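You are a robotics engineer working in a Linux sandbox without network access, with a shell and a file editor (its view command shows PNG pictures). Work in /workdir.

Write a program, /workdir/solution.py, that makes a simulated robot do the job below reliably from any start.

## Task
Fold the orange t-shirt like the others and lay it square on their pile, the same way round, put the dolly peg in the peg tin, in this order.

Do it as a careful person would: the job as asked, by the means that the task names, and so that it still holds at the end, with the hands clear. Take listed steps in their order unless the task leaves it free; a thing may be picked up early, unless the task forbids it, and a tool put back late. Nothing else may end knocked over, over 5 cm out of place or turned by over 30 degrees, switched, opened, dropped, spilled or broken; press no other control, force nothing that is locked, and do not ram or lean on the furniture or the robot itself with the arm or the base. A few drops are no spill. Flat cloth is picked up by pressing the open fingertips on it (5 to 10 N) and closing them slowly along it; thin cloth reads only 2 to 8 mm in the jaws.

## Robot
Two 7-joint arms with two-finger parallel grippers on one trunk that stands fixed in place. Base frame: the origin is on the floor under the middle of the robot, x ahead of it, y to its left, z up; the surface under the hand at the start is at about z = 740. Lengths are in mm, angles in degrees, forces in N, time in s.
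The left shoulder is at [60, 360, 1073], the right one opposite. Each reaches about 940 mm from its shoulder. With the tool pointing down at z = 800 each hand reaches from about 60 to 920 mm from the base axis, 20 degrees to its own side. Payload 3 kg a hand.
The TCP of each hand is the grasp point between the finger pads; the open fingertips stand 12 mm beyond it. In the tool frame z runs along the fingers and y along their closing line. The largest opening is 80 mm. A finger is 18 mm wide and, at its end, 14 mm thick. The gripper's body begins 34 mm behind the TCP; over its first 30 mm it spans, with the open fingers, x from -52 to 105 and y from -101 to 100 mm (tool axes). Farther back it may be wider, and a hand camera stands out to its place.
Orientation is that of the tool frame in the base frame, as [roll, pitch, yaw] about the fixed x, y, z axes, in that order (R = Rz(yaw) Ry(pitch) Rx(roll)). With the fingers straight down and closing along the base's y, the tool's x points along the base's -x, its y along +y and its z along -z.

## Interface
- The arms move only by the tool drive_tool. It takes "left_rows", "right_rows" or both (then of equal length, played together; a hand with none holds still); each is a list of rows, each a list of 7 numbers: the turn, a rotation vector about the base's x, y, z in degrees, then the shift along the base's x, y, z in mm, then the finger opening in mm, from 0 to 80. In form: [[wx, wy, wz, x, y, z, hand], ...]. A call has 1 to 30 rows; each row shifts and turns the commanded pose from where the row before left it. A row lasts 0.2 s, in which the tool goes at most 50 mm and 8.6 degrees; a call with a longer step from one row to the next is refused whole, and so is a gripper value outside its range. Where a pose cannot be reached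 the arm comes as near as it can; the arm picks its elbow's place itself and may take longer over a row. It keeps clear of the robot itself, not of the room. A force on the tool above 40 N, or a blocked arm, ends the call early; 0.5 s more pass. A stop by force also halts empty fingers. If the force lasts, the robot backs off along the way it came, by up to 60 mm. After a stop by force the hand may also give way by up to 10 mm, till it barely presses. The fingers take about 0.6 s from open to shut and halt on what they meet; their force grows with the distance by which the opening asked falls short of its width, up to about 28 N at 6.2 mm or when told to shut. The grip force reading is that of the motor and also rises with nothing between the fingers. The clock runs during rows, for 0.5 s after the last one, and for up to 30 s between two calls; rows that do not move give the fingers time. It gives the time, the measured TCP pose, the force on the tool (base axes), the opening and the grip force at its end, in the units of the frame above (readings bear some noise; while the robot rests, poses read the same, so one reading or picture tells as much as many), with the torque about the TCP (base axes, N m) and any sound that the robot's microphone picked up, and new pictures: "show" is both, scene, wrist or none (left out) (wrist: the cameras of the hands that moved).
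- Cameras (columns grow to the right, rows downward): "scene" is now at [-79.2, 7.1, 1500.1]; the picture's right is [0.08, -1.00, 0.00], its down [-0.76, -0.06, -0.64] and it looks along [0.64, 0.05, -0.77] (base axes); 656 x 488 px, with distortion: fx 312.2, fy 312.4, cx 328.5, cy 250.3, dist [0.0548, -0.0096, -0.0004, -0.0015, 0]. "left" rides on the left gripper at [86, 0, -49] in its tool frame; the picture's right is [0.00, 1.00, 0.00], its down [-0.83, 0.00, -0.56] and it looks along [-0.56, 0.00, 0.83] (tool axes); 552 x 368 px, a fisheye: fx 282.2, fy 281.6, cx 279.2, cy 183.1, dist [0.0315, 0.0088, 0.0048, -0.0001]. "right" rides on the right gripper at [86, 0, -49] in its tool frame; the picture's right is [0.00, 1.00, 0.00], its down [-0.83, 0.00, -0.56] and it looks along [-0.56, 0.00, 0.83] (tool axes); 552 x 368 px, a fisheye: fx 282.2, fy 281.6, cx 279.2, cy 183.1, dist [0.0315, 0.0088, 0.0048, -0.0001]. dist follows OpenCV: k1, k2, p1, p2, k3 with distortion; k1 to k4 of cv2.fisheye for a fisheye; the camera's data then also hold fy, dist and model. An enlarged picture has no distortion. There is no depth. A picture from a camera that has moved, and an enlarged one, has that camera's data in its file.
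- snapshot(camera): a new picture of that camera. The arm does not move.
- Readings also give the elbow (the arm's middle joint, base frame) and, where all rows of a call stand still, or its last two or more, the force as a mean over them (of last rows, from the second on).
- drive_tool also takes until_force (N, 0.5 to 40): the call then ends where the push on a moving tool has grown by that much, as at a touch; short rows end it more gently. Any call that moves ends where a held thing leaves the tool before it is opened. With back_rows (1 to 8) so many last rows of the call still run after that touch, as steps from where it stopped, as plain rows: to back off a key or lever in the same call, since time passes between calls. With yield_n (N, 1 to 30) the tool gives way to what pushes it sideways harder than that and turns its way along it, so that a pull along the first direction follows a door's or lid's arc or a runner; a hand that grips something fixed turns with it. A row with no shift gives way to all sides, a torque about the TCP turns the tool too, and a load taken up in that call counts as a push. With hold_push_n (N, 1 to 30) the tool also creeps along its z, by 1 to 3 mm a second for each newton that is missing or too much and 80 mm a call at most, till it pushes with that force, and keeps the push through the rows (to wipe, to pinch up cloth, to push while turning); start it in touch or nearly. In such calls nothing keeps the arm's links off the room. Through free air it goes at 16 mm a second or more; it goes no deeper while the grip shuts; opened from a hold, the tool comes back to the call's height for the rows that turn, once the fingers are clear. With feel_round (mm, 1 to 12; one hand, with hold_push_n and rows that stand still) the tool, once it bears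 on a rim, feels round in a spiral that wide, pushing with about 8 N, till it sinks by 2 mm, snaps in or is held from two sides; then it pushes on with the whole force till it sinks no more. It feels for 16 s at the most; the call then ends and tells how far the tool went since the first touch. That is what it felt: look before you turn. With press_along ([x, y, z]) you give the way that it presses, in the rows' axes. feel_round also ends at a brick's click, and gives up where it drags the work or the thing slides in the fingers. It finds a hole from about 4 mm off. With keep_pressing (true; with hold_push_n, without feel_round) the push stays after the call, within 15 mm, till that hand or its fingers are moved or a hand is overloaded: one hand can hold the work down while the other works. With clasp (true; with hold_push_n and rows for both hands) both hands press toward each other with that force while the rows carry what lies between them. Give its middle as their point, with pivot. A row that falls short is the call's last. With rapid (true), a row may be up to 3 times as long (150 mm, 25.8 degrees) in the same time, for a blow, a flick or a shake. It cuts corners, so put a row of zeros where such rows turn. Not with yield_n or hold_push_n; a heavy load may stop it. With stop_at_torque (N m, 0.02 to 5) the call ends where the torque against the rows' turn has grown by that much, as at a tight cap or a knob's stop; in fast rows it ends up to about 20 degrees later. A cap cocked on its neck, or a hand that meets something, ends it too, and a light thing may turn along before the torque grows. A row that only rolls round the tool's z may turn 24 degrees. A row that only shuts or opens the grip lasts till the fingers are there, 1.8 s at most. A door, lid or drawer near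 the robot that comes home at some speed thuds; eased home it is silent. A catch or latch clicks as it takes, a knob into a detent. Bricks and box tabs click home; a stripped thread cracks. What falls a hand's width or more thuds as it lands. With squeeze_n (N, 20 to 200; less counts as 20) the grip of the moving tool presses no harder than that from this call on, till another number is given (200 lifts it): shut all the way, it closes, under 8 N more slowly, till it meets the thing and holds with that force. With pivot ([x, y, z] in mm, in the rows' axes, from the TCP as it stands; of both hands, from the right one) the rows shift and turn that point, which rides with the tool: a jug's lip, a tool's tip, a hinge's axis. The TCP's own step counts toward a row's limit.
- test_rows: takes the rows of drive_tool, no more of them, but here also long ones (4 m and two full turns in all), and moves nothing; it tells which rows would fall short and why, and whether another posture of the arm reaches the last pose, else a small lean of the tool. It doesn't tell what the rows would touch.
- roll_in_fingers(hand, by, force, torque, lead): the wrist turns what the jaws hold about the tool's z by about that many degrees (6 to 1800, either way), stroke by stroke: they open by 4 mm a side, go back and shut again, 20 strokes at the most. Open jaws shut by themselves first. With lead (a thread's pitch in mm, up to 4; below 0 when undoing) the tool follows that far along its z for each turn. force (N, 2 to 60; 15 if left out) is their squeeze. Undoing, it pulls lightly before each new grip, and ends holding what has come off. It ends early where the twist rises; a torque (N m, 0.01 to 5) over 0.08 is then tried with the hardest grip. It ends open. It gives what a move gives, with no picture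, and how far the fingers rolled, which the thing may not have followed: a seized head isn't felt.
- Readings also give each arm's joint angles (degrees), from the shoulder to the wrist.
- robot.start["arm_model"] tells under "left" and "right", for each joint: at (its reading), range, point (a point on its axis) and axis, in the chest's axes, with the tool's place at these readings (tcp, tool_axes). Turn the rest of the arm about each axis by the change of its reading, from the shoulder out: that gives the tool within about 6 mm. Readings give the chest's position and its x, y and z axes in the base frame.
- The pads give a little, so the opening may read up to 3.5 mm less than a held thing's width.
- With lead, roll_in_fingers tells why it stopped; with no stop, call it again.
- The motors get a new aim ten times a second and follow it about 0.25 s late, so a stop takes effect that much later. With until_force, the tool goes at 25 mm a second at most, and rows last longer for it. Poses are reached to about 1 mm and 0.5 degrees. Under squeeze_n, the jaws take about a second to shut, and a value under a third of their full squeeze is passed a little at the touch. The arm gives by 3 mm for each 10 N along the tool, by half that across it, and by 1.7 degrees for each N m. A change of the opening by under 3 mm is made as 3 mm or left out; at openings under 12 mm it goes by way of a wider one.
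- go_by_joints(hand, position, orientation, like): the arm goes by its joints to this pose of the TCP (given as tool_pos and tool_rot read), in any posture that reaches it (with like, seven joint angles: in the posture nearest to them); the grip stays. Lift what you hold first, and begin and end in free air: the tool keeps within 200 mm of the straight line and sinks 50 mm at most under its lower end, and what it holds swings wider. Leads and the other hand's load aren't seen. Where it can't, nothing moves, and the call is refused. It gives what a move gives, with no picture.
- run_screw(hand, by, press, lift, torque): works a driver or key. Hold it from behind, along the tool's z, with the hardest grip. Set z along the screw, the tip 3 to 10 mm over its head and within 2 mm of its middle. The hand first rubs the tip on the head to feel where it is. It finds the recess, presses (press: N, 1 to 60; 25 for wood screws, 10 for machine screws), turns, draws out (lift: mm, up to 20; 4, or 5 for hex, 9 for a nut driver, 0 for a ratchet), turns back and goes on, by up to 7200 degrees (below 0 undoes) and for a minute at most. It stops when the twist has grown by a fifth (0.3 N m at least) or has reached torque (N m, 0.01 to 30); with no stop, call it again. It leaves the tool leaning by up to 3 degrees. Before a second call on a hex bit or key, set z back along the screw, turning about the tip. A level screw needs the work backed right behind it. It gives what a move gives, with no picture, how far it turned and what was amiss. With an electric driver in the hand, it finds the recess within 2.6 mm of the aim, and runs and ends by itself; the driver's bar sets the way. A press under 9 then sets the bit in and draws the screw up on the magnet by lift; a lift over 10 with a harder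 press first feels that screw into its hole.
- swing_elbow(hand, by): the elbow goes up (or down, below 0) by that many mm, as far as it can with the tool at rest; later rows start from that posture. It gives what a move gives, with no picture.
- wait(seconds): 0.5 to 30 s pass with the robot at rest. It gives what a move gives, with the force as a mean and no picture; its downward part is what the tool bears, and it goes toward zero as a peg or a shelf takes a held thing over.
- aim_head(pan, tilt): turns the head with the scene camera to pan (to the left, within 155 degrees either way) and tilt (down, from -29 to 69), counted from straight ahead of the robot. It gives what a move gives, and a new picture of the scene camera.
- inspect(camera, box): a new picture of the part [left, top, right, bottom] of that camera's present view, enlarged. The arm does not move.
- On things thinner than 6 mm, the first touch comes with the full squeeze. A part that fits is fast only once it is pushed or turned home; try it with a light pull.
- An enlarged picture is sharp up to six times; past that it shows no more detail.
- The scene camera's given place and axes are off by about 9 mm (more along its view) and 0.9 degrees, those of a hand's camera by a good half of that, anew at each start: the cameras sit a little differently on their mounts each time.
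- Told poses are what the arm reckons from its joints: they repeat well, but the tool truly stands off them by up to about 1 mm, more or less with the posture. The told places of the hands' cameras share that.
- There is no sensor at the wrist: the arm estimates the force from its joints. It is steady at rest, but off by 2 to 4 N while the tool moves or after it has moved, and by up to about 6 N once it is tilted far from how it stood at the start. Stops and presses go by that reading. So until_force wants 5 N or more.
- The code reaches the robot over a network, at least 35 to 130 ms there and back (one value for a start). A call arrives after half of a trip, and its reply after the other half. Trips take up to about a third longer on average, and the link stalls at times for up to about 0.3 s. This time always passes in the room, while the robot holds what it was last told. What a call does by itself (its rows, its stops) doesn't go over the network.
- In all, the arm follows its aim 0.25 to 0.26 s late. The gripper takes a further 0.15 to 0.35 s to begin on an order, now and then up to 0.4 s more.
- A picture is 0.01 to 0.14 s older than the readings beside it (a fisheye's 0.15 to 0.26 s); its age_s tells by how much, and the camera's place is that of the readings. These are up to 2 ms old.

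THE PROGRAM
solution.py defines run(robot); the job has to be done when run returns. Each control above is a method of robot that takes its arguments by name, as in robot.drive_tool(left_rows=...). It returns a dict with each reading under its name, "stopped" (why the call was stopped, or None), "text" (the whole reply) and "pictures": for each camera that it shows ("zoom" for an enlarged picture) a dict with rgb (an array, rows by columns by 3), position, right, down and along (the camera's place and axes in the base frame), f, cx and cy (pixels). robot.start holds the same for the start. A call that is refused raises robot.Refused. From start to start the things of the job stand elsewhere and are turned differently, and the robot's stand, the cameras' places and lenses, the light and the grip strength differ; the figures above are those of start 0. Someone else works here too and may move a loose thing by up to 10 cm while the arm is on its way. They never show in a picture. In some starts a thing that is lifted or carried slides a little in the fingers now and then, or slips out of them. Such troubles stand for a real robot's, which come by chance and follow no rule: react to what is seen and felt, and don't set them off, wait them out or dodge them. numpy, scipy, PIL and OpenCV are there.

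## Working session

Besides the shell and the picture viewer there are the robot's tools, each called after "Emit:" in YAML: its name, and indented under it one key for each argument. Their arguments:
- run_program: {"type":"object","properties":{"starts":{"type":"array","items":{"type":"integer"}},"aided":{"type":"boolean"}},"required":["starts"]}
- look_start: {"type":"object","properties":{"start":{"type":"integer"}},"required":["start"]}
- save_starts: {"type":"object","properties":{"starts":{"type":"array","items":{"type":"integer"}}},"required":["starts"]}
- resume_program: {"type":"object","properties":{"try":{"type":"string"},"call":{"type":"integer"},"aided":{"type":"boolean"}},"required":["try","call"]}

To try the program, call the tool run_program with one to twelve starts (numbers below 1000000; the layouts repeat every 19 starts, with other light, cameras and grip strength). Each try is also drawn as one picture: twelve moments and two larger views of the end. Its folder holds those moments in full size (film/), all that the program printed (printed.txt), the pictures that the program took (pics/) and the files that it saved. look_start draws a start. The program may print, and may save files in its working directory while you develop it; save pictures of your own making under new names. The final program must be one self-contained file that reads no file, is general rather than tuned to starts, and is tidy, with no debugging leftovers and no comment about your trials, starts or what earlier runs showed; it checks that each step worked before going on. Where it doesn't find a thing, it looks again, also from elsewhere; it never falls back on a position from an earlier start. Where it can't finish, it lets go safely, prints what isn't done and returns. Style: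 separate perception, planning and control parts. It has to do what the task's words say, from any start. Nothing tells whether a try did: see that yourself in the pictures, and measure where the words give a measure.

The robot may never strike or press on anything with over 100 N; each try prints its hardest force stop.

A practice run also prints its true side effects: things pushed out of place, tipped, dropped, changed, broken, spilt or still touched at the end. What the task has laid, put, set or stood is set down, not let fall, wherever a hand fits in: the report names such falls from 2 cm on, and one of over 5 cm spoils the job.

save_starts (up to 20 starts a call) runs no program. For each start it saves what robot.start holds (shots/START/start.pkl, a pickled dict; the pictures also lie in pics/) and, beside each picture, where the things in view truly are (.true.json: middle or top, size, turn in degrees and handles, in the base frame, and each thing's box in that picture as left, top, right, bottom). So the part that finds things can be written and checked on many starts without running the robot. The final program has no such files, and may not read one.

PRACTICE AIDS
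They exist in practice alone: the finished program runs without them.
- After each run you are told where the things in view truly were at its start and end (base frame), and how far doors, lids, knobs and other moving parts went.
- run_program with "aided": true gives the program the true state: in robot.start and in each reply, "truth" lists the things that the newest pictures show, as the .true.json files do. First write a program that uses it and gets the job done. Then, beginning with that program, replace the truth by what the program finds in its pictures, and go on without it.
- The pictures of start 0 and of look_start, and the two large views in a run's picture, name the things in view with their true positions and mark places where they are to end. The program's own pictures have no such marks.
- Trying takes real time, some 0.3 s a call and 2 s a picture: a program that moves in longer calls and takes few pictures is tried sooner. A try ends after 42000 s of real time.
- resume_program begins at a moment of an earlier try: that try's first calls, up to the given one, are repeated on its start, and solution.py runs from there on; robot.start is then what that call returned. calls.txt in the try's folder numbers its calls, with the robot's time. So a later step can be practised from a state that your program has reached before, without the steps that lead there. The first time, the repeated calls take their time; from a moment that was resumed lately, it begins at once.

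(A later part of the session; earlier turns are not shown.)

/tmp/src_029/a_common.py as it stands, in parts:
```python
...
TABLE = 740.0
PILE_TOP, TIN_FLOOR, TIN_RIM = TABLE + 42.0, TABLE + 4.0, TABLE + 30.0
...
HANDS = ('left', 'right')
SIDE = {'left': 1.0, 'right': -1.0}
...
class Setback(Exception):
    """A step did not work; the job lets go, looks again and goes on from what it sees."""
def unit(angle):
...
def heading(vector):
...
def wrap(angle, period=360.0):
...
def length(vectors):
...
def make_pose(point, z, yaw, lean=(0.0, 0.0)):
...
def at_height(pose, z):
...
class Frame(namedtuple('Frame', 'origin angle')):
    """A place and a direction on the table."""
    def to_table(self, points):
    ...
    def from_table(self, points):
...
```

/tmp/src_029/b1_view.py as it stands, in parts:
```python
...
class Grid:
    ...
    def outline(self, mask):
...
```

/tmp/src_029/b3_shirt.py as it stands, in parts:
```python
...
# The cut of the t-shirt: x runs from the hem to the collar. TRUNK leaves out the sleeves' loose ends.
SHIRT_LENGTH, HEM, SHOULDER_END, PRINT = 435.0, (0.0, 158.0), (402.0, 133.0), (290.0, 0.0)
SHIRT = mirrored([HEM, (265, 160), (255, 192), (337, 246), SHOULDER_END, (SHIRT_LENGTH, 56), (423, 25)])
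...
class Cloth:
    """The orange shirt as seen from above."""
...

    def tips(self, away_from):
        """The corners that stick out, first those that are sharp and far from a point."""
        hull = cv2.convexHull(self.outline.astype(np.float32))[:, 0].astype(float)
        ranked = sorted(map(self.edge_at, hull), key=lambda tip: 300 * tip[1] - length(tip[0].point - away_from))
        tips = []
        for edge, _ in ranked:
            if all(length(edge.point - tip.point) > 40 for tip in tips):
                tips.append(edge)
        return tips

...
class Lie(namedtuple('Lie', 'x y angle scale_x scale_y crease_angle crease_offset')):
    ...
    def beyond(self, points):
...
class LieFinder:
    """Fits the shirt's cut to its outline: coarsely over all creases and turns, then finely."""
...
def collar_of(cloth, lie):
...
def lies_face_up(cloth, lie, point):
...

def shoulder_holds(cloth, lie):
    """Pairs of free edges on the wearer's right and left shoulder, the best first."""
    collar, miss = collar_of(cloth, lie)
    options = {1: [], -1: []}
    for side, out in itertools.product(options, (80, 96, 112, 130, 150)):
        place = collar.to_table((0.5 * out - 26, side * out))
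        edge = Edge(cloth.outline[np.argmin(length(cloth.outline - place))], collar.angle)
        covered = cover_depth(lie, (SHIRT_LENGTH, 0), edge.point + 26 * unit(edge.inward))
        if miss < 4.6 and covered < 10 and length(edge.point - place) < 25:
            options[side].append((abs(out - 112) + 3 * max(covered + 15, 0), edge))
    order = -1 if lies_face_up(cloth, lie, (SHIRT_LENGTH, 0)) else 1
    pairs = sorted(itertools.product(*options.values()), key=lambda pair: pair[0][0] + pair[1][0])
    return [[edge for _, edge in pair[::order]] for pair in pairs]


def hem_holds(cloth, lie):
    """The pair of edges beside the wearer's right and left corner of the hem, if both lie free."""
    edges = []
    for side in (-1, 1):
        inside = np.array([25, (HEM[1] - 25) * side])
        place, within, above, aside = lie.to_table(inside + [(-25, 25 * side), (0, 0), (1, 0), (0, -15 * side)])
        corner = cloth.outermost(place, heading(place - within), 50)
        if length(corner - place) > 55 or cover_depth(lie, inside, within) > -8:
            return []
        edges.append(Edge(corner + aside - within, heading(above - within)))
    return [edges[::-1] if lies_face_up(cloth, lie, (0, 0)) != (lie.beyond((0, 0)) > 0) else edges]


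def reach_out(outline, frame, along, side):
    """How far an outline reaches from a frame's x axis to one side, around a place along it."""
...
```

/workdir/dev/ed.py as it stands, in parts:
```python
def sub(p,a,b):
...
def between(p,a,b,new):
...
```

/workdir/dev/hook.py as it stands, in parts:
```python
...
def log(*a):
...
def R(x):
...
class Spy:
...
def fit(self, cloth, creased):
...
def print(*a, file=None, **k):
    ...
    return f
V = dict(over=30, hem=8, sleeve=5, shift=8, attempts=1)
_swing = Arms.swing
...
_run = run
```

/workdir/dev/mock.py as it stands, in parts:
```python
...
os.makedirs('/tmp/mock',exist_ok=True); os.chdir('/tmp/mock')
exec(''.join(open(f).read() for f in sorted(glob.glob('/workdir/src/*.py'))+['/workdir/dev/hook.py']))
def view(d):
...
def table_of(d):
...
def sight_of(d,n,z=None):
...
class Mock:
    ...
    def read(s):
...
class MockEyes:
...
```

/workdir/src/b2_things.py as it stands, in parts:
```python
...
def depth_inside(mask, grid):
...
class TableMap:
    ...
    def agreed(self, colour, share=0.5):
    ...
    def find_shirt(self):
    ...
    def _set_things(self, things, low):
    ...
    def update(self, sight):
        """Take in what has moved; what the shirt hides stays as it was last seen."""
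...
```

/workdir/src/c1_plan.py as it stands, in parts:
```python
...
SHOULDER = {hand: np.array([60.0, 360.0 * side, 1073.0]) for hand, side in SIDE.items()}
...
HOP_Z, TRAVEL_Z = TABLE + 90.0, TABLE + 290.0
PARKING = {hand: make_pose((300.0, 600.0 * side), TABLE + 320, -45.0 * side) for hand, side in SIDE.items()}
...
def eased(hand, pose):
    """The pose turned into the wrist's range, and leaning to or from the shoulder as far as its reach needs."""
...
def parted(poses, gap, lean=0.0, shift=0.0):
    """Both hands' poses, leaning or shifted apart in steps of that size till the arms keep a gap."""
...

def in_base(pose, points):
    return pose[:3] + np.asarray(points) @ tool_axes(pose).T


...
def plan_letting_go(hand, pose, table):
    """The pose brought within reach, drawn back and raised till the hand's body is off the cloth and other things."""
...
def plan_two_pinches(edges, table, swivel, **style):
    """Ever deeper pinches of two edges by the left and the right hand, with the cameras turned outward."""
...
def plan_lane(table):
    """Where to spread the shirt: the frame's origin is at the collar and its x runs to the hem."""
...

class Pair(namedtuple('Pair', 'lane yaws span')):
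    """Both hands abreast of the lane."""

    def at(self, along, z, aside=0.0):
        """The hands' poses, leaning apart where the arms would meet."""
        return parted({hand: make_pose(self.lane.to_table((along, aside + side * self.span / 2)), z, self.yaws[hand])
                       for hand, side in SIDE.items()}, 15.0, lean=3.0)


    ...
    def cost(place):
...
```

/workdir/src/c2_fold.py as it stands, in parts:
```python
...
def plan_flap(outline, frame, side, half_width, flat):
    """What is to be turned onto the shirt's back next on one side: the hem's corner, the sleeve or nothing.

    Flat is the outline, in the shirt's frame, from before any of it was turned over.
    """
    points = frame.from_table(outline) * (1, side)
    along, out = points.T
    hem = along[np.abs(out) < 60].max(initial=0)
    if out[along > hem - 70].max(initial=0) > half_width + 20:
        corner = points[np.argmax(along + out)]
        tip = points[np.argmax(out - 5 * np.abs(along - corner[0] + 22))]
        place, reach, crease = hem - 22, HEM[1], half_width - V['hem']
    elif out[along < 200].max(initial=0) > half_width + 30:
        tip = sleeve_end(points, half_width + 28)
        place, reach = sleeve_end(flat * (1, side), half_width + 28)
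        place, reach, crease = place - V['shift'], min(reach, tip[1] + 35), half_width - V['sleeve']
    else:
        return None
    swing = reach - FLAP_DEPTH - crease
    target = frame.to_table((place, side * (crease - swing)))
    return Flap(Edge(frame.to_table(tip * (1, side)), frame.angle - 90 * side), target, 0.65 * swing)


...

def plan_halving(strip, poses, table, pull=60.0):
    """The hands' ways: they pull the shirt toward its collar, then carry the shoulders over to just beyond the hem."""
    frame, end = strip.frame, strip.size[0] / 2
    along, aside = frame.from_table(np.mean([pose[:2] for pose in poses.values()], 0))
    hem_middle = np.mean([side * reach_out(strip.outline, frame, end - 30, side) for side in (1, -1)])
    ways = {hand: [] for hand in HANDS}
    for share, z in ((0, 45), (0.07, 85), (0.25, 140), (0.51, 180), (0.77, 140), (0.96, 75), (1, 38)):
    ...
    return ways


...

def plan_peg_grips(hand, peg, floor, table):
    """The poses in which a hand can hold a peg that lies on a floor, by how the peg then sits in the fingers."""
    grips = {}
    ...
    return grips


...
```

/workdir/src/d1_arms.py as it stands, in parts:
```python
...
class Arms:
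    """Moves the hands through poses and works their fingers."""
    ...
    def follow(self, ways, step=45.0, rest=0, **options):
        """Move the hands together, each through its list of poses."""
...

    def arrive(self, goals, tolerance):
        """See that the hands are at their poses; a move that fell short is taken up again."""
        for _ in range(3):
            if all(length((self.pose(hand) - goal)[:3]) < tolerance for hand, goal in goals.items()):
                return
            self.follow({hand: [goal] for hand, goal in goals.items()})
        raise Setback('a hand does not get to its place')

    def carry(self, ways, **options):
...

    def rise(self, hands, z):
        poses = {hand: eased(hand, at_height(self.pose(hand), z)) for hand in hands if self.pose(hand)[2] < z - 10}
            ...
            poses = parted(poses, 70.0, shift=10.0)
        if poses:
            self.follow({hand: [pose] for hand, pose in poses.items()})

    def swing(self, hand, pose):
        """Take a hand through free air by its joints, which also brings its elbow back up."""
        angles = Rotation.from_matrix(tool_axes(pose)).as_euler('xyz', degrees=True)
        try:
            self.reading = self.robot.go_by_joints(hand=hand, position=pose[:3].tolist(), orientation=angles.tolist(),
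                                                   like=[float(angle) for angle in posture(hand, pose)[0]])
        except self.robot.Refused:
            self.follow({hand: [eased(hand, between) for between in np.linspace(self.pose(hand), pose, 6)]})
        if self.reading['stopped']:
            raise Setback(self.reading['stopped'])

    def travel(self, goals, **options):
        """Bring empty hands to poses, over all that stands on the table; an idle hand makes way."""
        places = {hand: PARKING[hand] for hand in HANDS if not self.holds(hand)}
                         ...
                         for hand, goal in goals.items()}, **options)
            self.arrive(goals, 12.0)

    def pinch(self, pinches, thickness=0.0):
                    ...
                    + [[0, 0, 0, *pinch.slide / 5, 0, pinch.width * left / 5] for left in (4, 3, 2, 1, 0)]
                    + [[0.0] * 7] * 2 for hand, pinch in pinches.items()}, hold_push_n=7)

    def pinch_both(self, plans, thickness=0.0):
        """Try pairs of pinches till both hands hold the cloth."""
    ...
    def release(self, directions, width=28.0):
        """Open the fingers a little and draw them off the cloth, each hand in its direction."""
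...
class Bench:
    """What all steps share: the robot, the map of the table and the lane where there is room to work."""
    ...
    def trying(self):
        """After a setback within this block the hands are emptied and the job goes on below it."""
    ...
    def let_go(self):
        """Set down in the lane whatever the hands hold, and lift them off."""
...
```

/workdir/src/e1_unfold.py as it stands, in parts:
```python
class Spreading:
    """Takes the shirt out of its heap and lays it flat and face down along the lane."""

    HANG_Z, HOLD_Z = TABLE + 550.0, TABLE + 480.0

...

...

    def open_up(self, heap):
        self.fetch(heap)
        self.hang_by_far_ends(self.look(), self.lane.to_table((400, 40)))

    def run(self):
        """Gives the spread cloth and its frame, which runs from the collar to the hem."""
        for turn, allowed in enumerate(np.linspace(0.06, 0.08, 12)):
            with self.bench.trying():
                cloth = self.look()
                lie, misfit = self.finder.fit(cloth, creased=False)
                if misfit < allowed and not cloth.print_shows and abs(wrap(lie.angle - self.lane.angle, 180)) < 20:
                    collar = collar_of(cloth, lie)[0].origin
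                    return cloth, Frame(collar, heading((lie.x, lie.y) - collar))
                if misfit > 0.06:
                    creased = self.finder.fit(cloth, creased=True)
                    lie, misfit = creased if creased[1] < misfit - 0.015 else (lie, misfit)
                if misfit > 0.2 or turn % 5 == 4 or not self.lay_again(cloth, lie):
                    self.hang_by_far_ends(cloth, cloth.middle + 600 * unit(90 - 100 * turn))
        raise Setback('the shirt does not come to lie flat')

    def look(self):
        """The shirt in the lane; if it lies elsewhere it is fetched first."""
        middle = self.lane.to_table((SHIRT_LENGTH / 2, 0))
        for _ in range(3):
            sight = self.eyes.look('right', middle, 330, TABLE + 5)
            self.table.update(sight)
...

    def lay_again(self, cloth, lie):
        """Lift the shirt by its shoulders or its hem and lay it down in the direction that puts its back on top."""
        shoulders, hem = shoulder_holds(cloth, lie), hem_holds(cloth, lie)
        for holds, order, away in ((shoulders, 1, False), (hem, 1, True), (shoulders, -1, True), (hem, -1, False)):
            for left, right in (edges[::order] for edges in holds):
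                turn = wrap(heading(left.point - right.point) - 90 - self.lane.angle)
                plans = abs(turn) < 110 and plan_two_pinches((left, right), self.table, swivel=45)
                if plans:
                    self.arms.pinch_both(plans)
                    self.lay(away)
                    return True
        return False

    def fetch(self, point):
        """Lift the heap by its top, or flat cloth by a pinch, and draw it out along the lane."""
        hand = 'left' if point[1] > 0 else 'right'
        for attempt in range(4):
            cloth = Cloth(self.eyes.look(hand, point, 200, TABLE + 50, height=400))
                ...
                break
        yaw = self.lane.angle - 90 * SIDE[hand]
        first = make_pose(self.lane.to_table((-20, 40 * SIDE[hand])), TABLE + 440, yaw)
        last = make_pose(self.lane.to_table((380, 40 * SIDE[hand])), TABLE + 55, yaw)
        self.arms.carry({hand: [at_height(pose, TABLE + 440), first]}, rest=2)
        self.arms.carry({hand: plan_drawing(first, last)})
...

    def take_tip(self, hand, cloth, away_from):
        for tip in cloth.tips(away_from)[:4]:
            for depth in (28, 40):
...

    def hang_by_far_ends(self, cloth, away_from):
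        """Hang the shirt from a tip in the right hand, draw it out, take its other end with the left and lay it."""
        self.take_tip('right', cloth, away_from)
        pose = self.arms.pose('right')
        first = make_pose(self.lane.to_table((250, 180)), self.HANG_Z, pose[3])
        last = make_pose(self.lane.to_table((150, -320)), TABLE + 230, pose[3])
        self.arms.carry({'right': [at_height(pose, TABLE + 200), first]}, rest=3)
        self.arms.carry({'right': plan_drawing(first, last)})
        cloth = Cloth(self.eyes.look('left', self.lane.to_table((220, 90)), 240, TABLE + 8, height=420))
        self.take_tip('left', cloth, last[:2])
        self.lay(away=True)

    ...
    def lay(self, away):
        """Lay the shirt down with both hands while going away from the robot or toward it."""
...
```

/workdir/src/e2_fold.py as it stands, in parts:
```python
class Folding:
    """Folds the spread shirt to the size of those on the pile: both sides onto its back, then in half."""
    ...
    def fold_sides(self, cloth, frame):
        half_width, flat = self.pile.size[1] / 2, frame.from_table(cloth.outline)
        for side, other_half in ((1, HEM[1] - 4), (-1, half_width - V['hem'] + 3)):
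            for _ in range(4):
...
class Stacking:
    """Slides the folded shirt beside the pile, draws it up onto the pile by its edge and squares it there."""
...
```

View /workdir/pics/a.png

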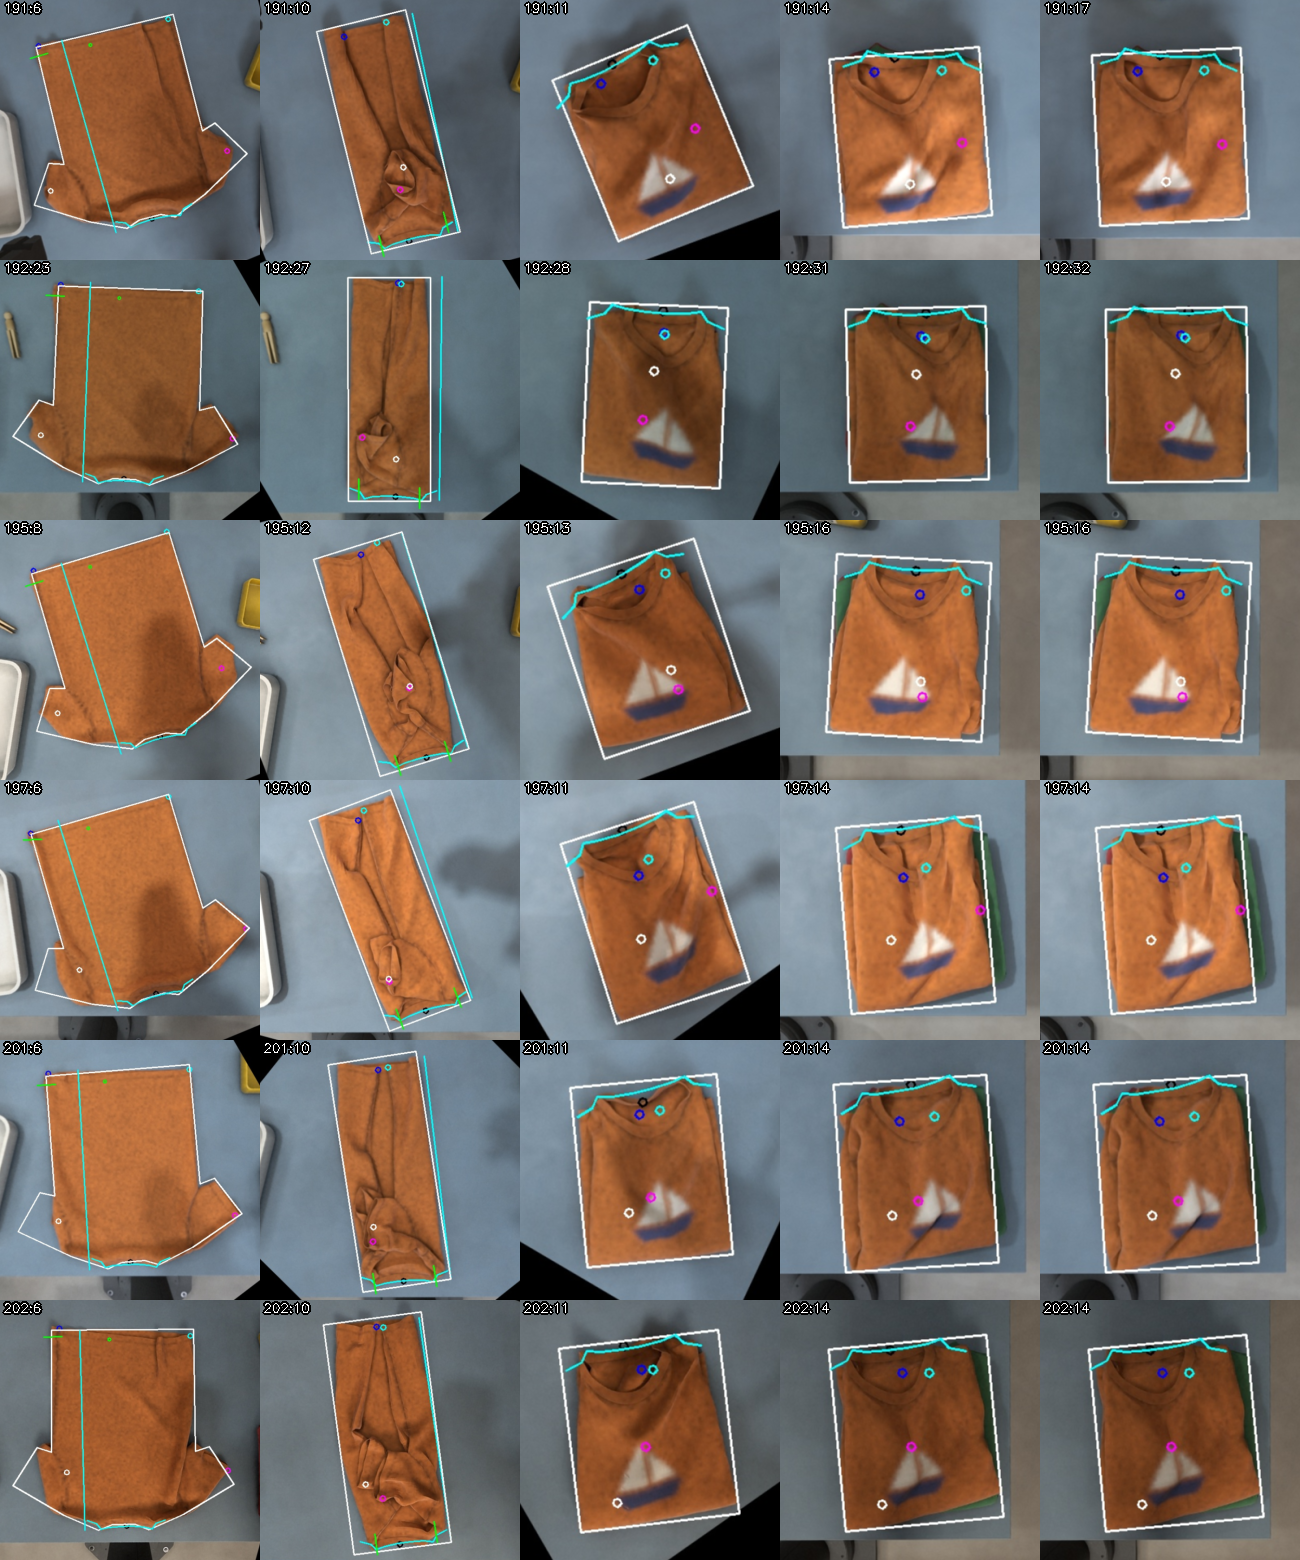

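```bash
cd /workdir && cp -r src /tmp/src_030 && cat > /tmp/e.py <<'EOF'
exec(open('/workdir/dev/ed.py').read())
# pinch: more time for the fingers
sub('src/d1_arms.py', "+ [[0.0] * 7] * 2 for hand", "+ [[0.0] * 7] * 4 for hand")
# moves that fall short
between('src/d1_arms.py', "    def arrive(self", "    def rise(self", '''    def are_at(self, goals, tolerance):
        return all(length((self.pose(hand) - goal)[:3]) < tolerance for hand, goal in goals.items())

    def carry(self, ways, **options):
        """Follow the ways to their ends with something in each hand, and see that it is still there."""
        for _ in range(4):
            ways = {hand: [eased(hand, pose) for pose in way] for hand, way in ways.items()}
            self.follow(ways, **options)
            if not all(map(self.holds, ways)):
                raise Setback('what was held has slipped out of the fingers')
            if 'until_force' in options or self.are_at({hand: way[-1] for hand, way in ways.items()}, 15.0):
                return
            ways = plan_going_on(ways, {hand: self.pose(hand) for hand in HANDS})
        raise Setback('a hand does not get to its place')

''')
sub('src/d1_arms.py', '''            self.arrive(goals, 12.0)
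''', '''        for _ in range(3):
            if self.are_at(goals, 12.0):
                return
            self.follow({hand: [goal] for hand, goal in goals.items()}, **options)
        raise Setback('a hand does not get to its place')
''')
sub('src/c1_plan.py', '''def in_base(pose, points):''', '''def plan_going_on(ways, poses):
    """The rest of the ways from where a move fell short, with the hands leaning apart up to their last poses."""
    lean = make_pose((0, 0), 0, 0, 6 * unit(heading(poses['left'] - poses['right'])))
    passed = np.argmin(sum(length((way - poses[hand])[:, :3]) for hand, way in ways.items()))
    return {hand: [pose + SIDE[hand] * lean for pose in (poses[hand], *way[passed + 1:-1])] + way[-1:]
            for hand, way in ways.items()}


def in_base(pose, points):''')
between('src/d1_arms.py', "        if poses:\n            middle", None, '''        if poses:
            middle = np.mean(list(poses.values()), 0)
            shift = self.lane.to_table((300, 0)) - middle[:2]
            if middle[2] > TABLE + 45:
                with suppress(Setback):
                    arms.travel({})
                with suppress(Setback):
                    arms.carry({hand: [make_pose(pose[:2] + share * shift, z, pose[3], pose[4:])
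                                       for share, z in ((0, max(pose[2], HOP_Z)), (1, HOP_Z), (1, TABLE + 38))]
                                for hand, pose in poses.items()})
            with suppress(Setback):
                arms.release(dict.fromkeys(poses, self.lane.angle), width=50.0)
        arms.jaws = dict.fromkeys(HANDS, 50.0)


''')
EOF
python /tmp/e.py; cat > /tmp/q.py <<'EOF'
exec(open('/workdir/dev/mock.py').read())
import builtins
P=builtins.print
d='030_start194'; t=table_of(d); F=LieFinder()
t._set_things(t.things & (depth_inside(~ndimage.binary_fill_holes(t.agreed('orange', 0.3)), t.GRID) > 20), t.low)
lane=plan_lane(t); P(lane)
for n in (9,10,11):
    s=sight_of(d,n); t.update(s); c=Cloth(s)
    for cr in (False,True):
        lie,m=F.fit(c,cr); sh=shoulder_holds(c,lie); hh=hem_holds(c,lie)
        P(n,cr,np.array(lie),m,collar_of(c,lie),len(sh),len(hh),[len(plan_two_pinches(e,t,45)) for e in sh[:3]+hh])
EOF
python /tmp/q.py; python dev/pick.py 400 4 0.1 30:194:9-12
```

```text
Frame(origin=array([ 310., -450.]), angle=24.0)
9 False [ 382.8 -409.9   29.1    0.8    1.     0.  1000. ] 0.18784592429773886 (Frame(origin=array([ 687.7, -283.9]), angle=np.float64(-150.92907091799944)), np.float32(4.189815)) 15 1 [3, 3, 3, 3]
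9 True [ 385.  -407.7   27.9    1.     1.    -1.7  310.5] 0.0423559865848233 (Frame(origin=array([ 564.6, -262. ]), angle=np.float64(40.52353502916999)), np.float32(69.49678)) 0 1 [3]
10 False [ 706.9 -268.9  205.4    1.     0.9    0.  1000. ] 0.11937107351591635 (Frame(origin=array([ 324.4, -459.6]), angle=np.float64(27.42923459700323)), np.float32(3.6426418)) 15 1 [3, 0, 3, 3]
10 True [ 366.9 -492.    41.8    1.     1.    76.2  202.5] 0.10791781026875505 (Frame(origin=array([ 681.3, -189.7]), angle=np.float64(-154.22327509831308)), np.float32(4.683428)) 0 1 [0]
11 False [ 686.3 -273.5  205.4    1.     1.     0.  1000. ] 0.07687923215510367 (Frame(origin=array([ 303.7, -435.2]), angle=np.float64(15.38888181140518)), np.float32(3.4611535)) 25 1 [3, 3, 3, 3]
11 True [ 685.6 -272.8  205.4    1.     1.    92.3  215.7] 0.07663740044549723 (Frame(origin=array([ 304.6, -436.2]), angle=np.float64(15.419546212647752)), np.float32(3.5057101)) 25 1 [3, 3, 3, 3]
```

View /workdir/pics/a.png

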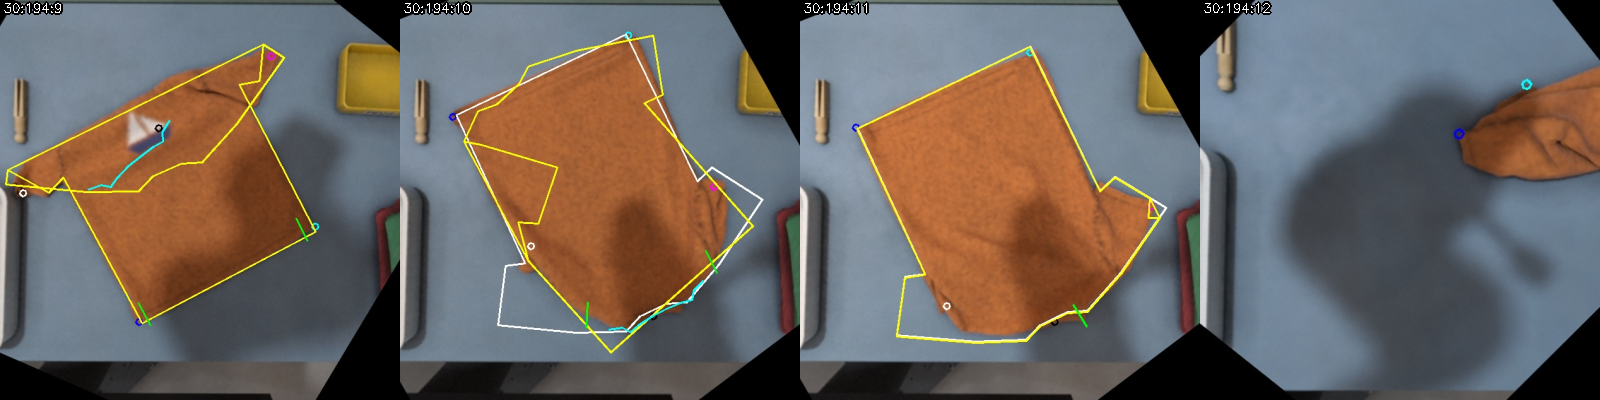

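```bash
cd /workdir && cat > /tmp/e.py <<'EOF'
exec(open('/workdir/dev/ed.py').read())
between('src/b3_shirt.py', "    def tips(self", "        tips = []", '''    def tips(self, cost):
        """The corners that stick out, first those that are sharp and whose place costs little."""
        hull = cv2.convexHull(self.outline.astype(np.float32))[:, 0].astype(float)
        ranked = sorted(map(self.edge_at, hull), key=lambda tip: 300 * tip[1] + cost(tip[0].point))
''')
sub('src/b3_shirt.py', "SHIRT_LENGTH, HEM, SHOULDER_END, PRINT = 435.0, (0.0, 158.0), (402.0, 133.0), (290.0, 0.0)",
    "SHIRT_LENGTH, HEM, CUFF, SHOULDER_END, PRINT = 435.0, (0.0, 158.0), (310.0, 225.0), (402.0, 133.0), (290.0, 0.0)")
sub('src/b3_shirt.py', "def shoulder_holds(", '''def right_and_left(cloth, lie):
    """The signs of the cut's y on the wearer's right and left."""
    return (1, -1) if cloth.print_shows == (lie.beyond(PRINT) <= 0) else (-1, 1)


def cuffs_of(cloth, lie):
    return lie.to_table(np.array([(CUFF[0], side * CUFF[1]) for side in right_and_left(cloth, lie)]))


def shoulder_holds(''')
sub('src/b3_shirt.py', "    for side in (-1, 1):\n        inside", "    for side in right_and_left(cloth, lie):\n        inside")
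sub('src/b3_shirt.py', "    return [edges[::-1] if lies_face_up(cloth, lie, (0, 0)) != (lie.beyond((0, 0)) > 0) else edges]", "    return [edges]")
between('src/e1_unfold.py', "    def open_up(", "    def look(self)", '''    def open_up(self, heap):
        self.fetch(heap)
        self.hang_by_far_ends(self.look(), away_from(self.lane.to_table((400, 40))))

    def run(self):
        """Gives the spread cloth and its frame, which runs from the collar to the hem."""
        layings = 0
        for turn, allowed in enumerate(np.linspace(0.06, 0.085, 12)):
            with self.bench.trying():
                cloth = self.look()
                lie, misfit = self.finder.fit(cloth, creased=False)
                if misfit < allowed and not cloth.print_shows and abs(wrap(lie.angle + 180 - self.lane.angle)) < 20:
                    collar = collar_of(cloth, lie)[0].origin
                    return cloth, Frame(collar, heading((lie.x, lie.y) - collar))
                if misfit > 0.06:
                    creased = self.finder.fit(cloth, creased=True)
                    lie, misfit = creased if creased[1] < misfit - 0.015 else (lie, misfit)
                known, layings = misfit < 0.2, layings + 1
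                if not (known and layings <= 3 and self.lay_again(cloth, lie)):
                    layings = 0
                    self.hang_by_far_ends(cloth, near_cuffs(*cuffs_of(cloth, lie)) if known and turn % 5 < 4
                                          else away_from(cloth.middle + 600 * unit(90 - 100 * turn)))
        raise Setback('the shirt does not come to lie flat')

''')
between('src/e1_unfold.py', "    def lay_again(", "        for attempt in range(4):", '''    def lay_again(self, cloth, lie):
        """Lift the shirt by its shoulders or its hem and lay it on its front, with its collar toward the robot."""
        for holds, away in ((shoulder_holds, False), (hem_holds, True)):
            for left, right in holds(cloth, lie):
                turn = wrap(heading(left.point - right.point) - 90 - self.lane.angle)
                plans = abs(turn) < 110 and plan_two_pinches((left, right), self.table, swivel=45)
                if plans:
                    self.arms.pinch_both(plans)
                    self.lay(away)
                    return True
        return False

    def fetch(self, point):
        """Lift the heap by its top, or flat cloth by a pinch, and draw it out along the lane."""
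        hand = 'left' if point[1] + self.lane.to_table((200, 0))[1] > 0 else 'right'
''')
between('src/e1_unfold.py', "        yaw = self.lane.angle - 90 * SIDE[hand]", "        self.arms.carry({hand: [at_height(pose, TABLE + 440)", '''        first, last = (make_pose(self.lane.to_table((along, 40)), TABLE + z, self.lane.angle - 90)
                       for along, z in ((-20, 440), (380, 55)))
''')
sub('src/e1_unfold.py', "    def take_tip(self, hand, cloth, away_from):\n        for tip in cloth.tips(away_from)[:4]:", "    def take_tip(self, hand, cloth, cost):\n        for tip in cloth.tips(cost)[:4]:")
sub('src/e1_unfold.py', "def hang_by_far_ends(self, cloth, away_from):", "def hang_by_far_ends(self, cloth, cost):")
sub('src/e1_unfold.py', "self.take_tip('right', cloth, away_from)", "self.take_tip('right', cloth, cost)")
sub('src/e1_unfold.py', "self.take_tip('left', cloth, last[:2])", "self.take_tip('left', cloth, away_from(last[:2]))")
between('src/e1_unfold.py', "        first = make_pose(self.lane.to_table((250, 180))", "        self.arms.carry({'right': [at_height", "        first, last = plan_drawing_out(self.lane, pose[3])\n")
sub('src/e1_unfold.py', "    HANG_Z, HOLD_Z = TABLE + 550.0, TABLE + 480.0", "    HOLD_Z = TABLE + 480.0")
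sub('src/c1_plan.py', "class Pair(", '''def away_from(place):
    return lambda point: -length(point - place)


def near_cuffs(right, left):
    """Which tip to hang the shirt from: with the wearer's left cuff in the right hand, its back comes to lie on top."""
    return lambda point: 3 * min(length(point - left), length(point - right) + 80)


def plan_drawing_out(lane, yaw):
    """The right hand's first and last poses for drawing the hanging shirt out, its end within the left hand's reach."""
    less = np.clip(length(lane.to_table((200, 0)) - SHOULDER['left'][:2]) - 720, 0, 100)
    return (make_pose(lane.to_table((250, 180 + less / 3)), TABLE + 550, yaw),
            make_pose(lane.to_table((150, less - 320)), TABLE + 230, yaw))


class Pair(''')
between('src/c2_fold.py', "def plan_halving(", "def plan_peg_grips(", '''def plan_halving(strip, poses, table, pull=60.0, beyond=30.0):
    """The hands' ways: they pull the shirt toward its collar, then carry the shoulders over to just beyond the hem."""
    frame = strip.frame
    places = {hand: frame.from_table(pose[:2]) for hand, pose in poses.items()}
    hem_middle = np.mean([side * reach_out(strip.outline, frame, strip.size[0] / 2 - 30, side) for side in (1, -1)])
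    aside = hem_middle - np.mean(list(places.values()), 0)[1]
    ways = {hand: [] for hand in HANDS}
    for share, z in ((0, 45), (0.07, 85), (0.25, 140), (0.51, 180), (0.77, 140), (0.96, 75), (1, 38)):
        level = {hand: make_pose(frame.to_table((x - pull + share * (beyond - 2 * x), y + share * aside)),
                                 TABLE + z, poses[hand][3]) for hand, (x, y) in places.items()}
        for hand, pose in parted(level, 40.0 - 22.0 * share, lean=3.0).items():
            ways[hand].append(plan_letting_go(hand, pose, table))
    return ways


def plan_drawing_up(first, shirt, pile, side):
    """The way on which a hand lifts the folded shirt's edge over the pile and draws the rest up after it."""
    end = pile.to_table(shirt.from_table(first[:2]) - (0, 13 * side))
    yaw, way = first[3] + wrap(pile.angle - shirt.angle), length(first[:2] - end)
    return [make_pose(end + (first[:2] - end) * left / way, PILE_TOP + z, yaw)
            for left, z in V['up'](way)]


''')
sub('src/c2_fold.py', "half_width - V['hem']", "half_width - 4")
sub('src/c2_fold.py', "place - V['shift'], min(reach, tip[1] + 35), half_width - V['sleeve']", "place - 15, min(reach, tip[1] + 35), half_width - 3")
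sub('src/e2_fold.py', "half_width - V['hem'] + 3", "half_width - 1")
sub('dev/hook.py', "V = dict(over=30, hem=8, sleeve=5, shift=8, attempts=1)", '''UPS = dict(A=lambda way: ((way + 10, 28), (way - 5, 68), (130, 68), (90, 58), (12, 58), (0, 30)),
           B=lambda way: ((way + 10, 28), (way + 15, 100), (110, 100), (60, 80), (12, 58), (0, 30)),
           C=lambda way: ((way + 10, 28), (way + 25, 130), (115, 130), (60, 95), (12, 58), (0, 30)))
V = dict(attempts=1, up=UPS['A'])''')
EOF
python /tmp/e.py
cat > dev/t7.py <<'EOF'
def run(robot):
    k = int(abs(robot.start['pictures']['scene']['position'][0]) * 10 + abs(robot.start['pictures']['scene']['position'][1]) * 10) % 2
    V.update(lax=True, up=UPS['BC'[k]]); log('VARIANT', 'BC'[k])
    _run(Spy(robot))
EOF
cat > /tmp/q.py <<'EOF'
exec(open('/workdir/dev/mock.py').read())
import builtins
P=builtins.print
V['lax']=True
for s,first,fold,stack,peg in ((200,6,(7,8,9,10),(11,12,13,14,14,14,14),(15,16,17,18,19,19,19)),(206,7,(8,9,10,11),(12,13,14,14,14,18,18,18,18),(19,20,21,21,21))):
    d=f'029_start{s}'; b=Bench.__new__(Bench); b.arms=Arms(Mock()); b.table=table_of(d); b.lane=plan_lane(b.table)
    b.eyes=MockEyes(d,(1,first)+fold+stack); b.eyes.glance=b.eyes.look
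    K=Stacking(b); t=time.time()
    try:
        f=Folding(b,K.pile).run(*Spreading(b).run()); builtins.print(s,f,time.time()-t)
        b.arms.robot.held=7
        if stack: K.run(f)
    except Setback as e: builtins.print(e)
d='030_start192'; b=Bench.__new__(Bench); b.arms=Arms(Mock()); b.table=table_of(d); b.lane=plan_lane(b.table)
S=Spreading(b)
b.eyes=MockEyes(d,(2,3,4)); S.open_up(b.table.find_shirt())
for n in (6,9,10,12,14,20):
    c=Cloth(sight_of(d,n)); lie,m=min((S.finder.fit(c,cr) for cr in (0,1)),key=lambda f:f[1]+.015*(f[0].crease_offset<900))
    t=[t for t in c.sight.truth if 'orange' in t['name']][0]
    P(n,'%.2f'%m,c.print_shows,R(c.tips(near_cuffs(*cuffs_of(c,lie)))[0].point),R(t['own_corners'][2:]))
b.arms.jaws['right']=0; b.arms.follow({'right':[make_pose((500,-200),1200,0)]}); b.let_go(); P(b.arms.pose('right'))
P(plan_going_on({'left':list(np.linspace(PARKING['left'],PARKING['right'],4))},PARKING))
EOF
python /tmp/q.py; sh dev/mk.sh dev/t7.py
```

```text
200 Frame(origin=array([788.4,  -2.4]), angle=np.float64(8.32514526691888)) 2.229196310043335
the shirt does not lie square on the pile
206 Frame(origin=array([ 652.6, -166.1]), angle=np.float64(28.466934800438885)) 2.2161054611206055
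the shirt does not lie square on the pile
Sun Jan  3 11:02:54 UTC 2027Traceback (most recent call last):
  File "/tmp/q.py", line 15, in <module>
    S=Spreading(b)
  File "<string>", line 1247, in __init__
AttributeError: 'Bench' object has no attribute 'eyes'
```

```bash
cd /workdir && sed -i 's/^S=Spreading(b)$//; s/b.eyes=MockEyes(d,(2,3,4)); S.open_up/b.eyes=MockEyes(d,(2,3,4)); S=Spreading(b); S.open_up/' /tmp/q.py && python /tmp/q.py | tail -9
```

```text
the shirt does not lie square on the pile
6 0.22 False [706, -197] [[704, -192, 755], [558, 71, 746]]
9 0.03 True [532, 202] [[529, 184, 747], [515, -136, 741]]
10 0.07 False [824, 159] [[765, 204, 746], [759, -237, 754]]
12 0.10 False [814, -275] [[786, 204, 743], [629, -101, 742]]
14 0.04 False [652, -205] [[705, -11, 748], [663, -213, 749]]
20 0.05 False [844, -279] [[573, 89, 742], [844, -276, 754]]
[744. -10. 846.   0.  -0.   0.]
{'left': [array([ 300.,  600., 1060.,  -45.,    0.,    6.]), array([ 300.,  200., 1060.,  -15.,    0.,    6.]), array([ 300., -200., 1060.,   15.,    0.,    6.]), array([ 300., -600., 1060.,   45.,    0.,    0.])]}
```

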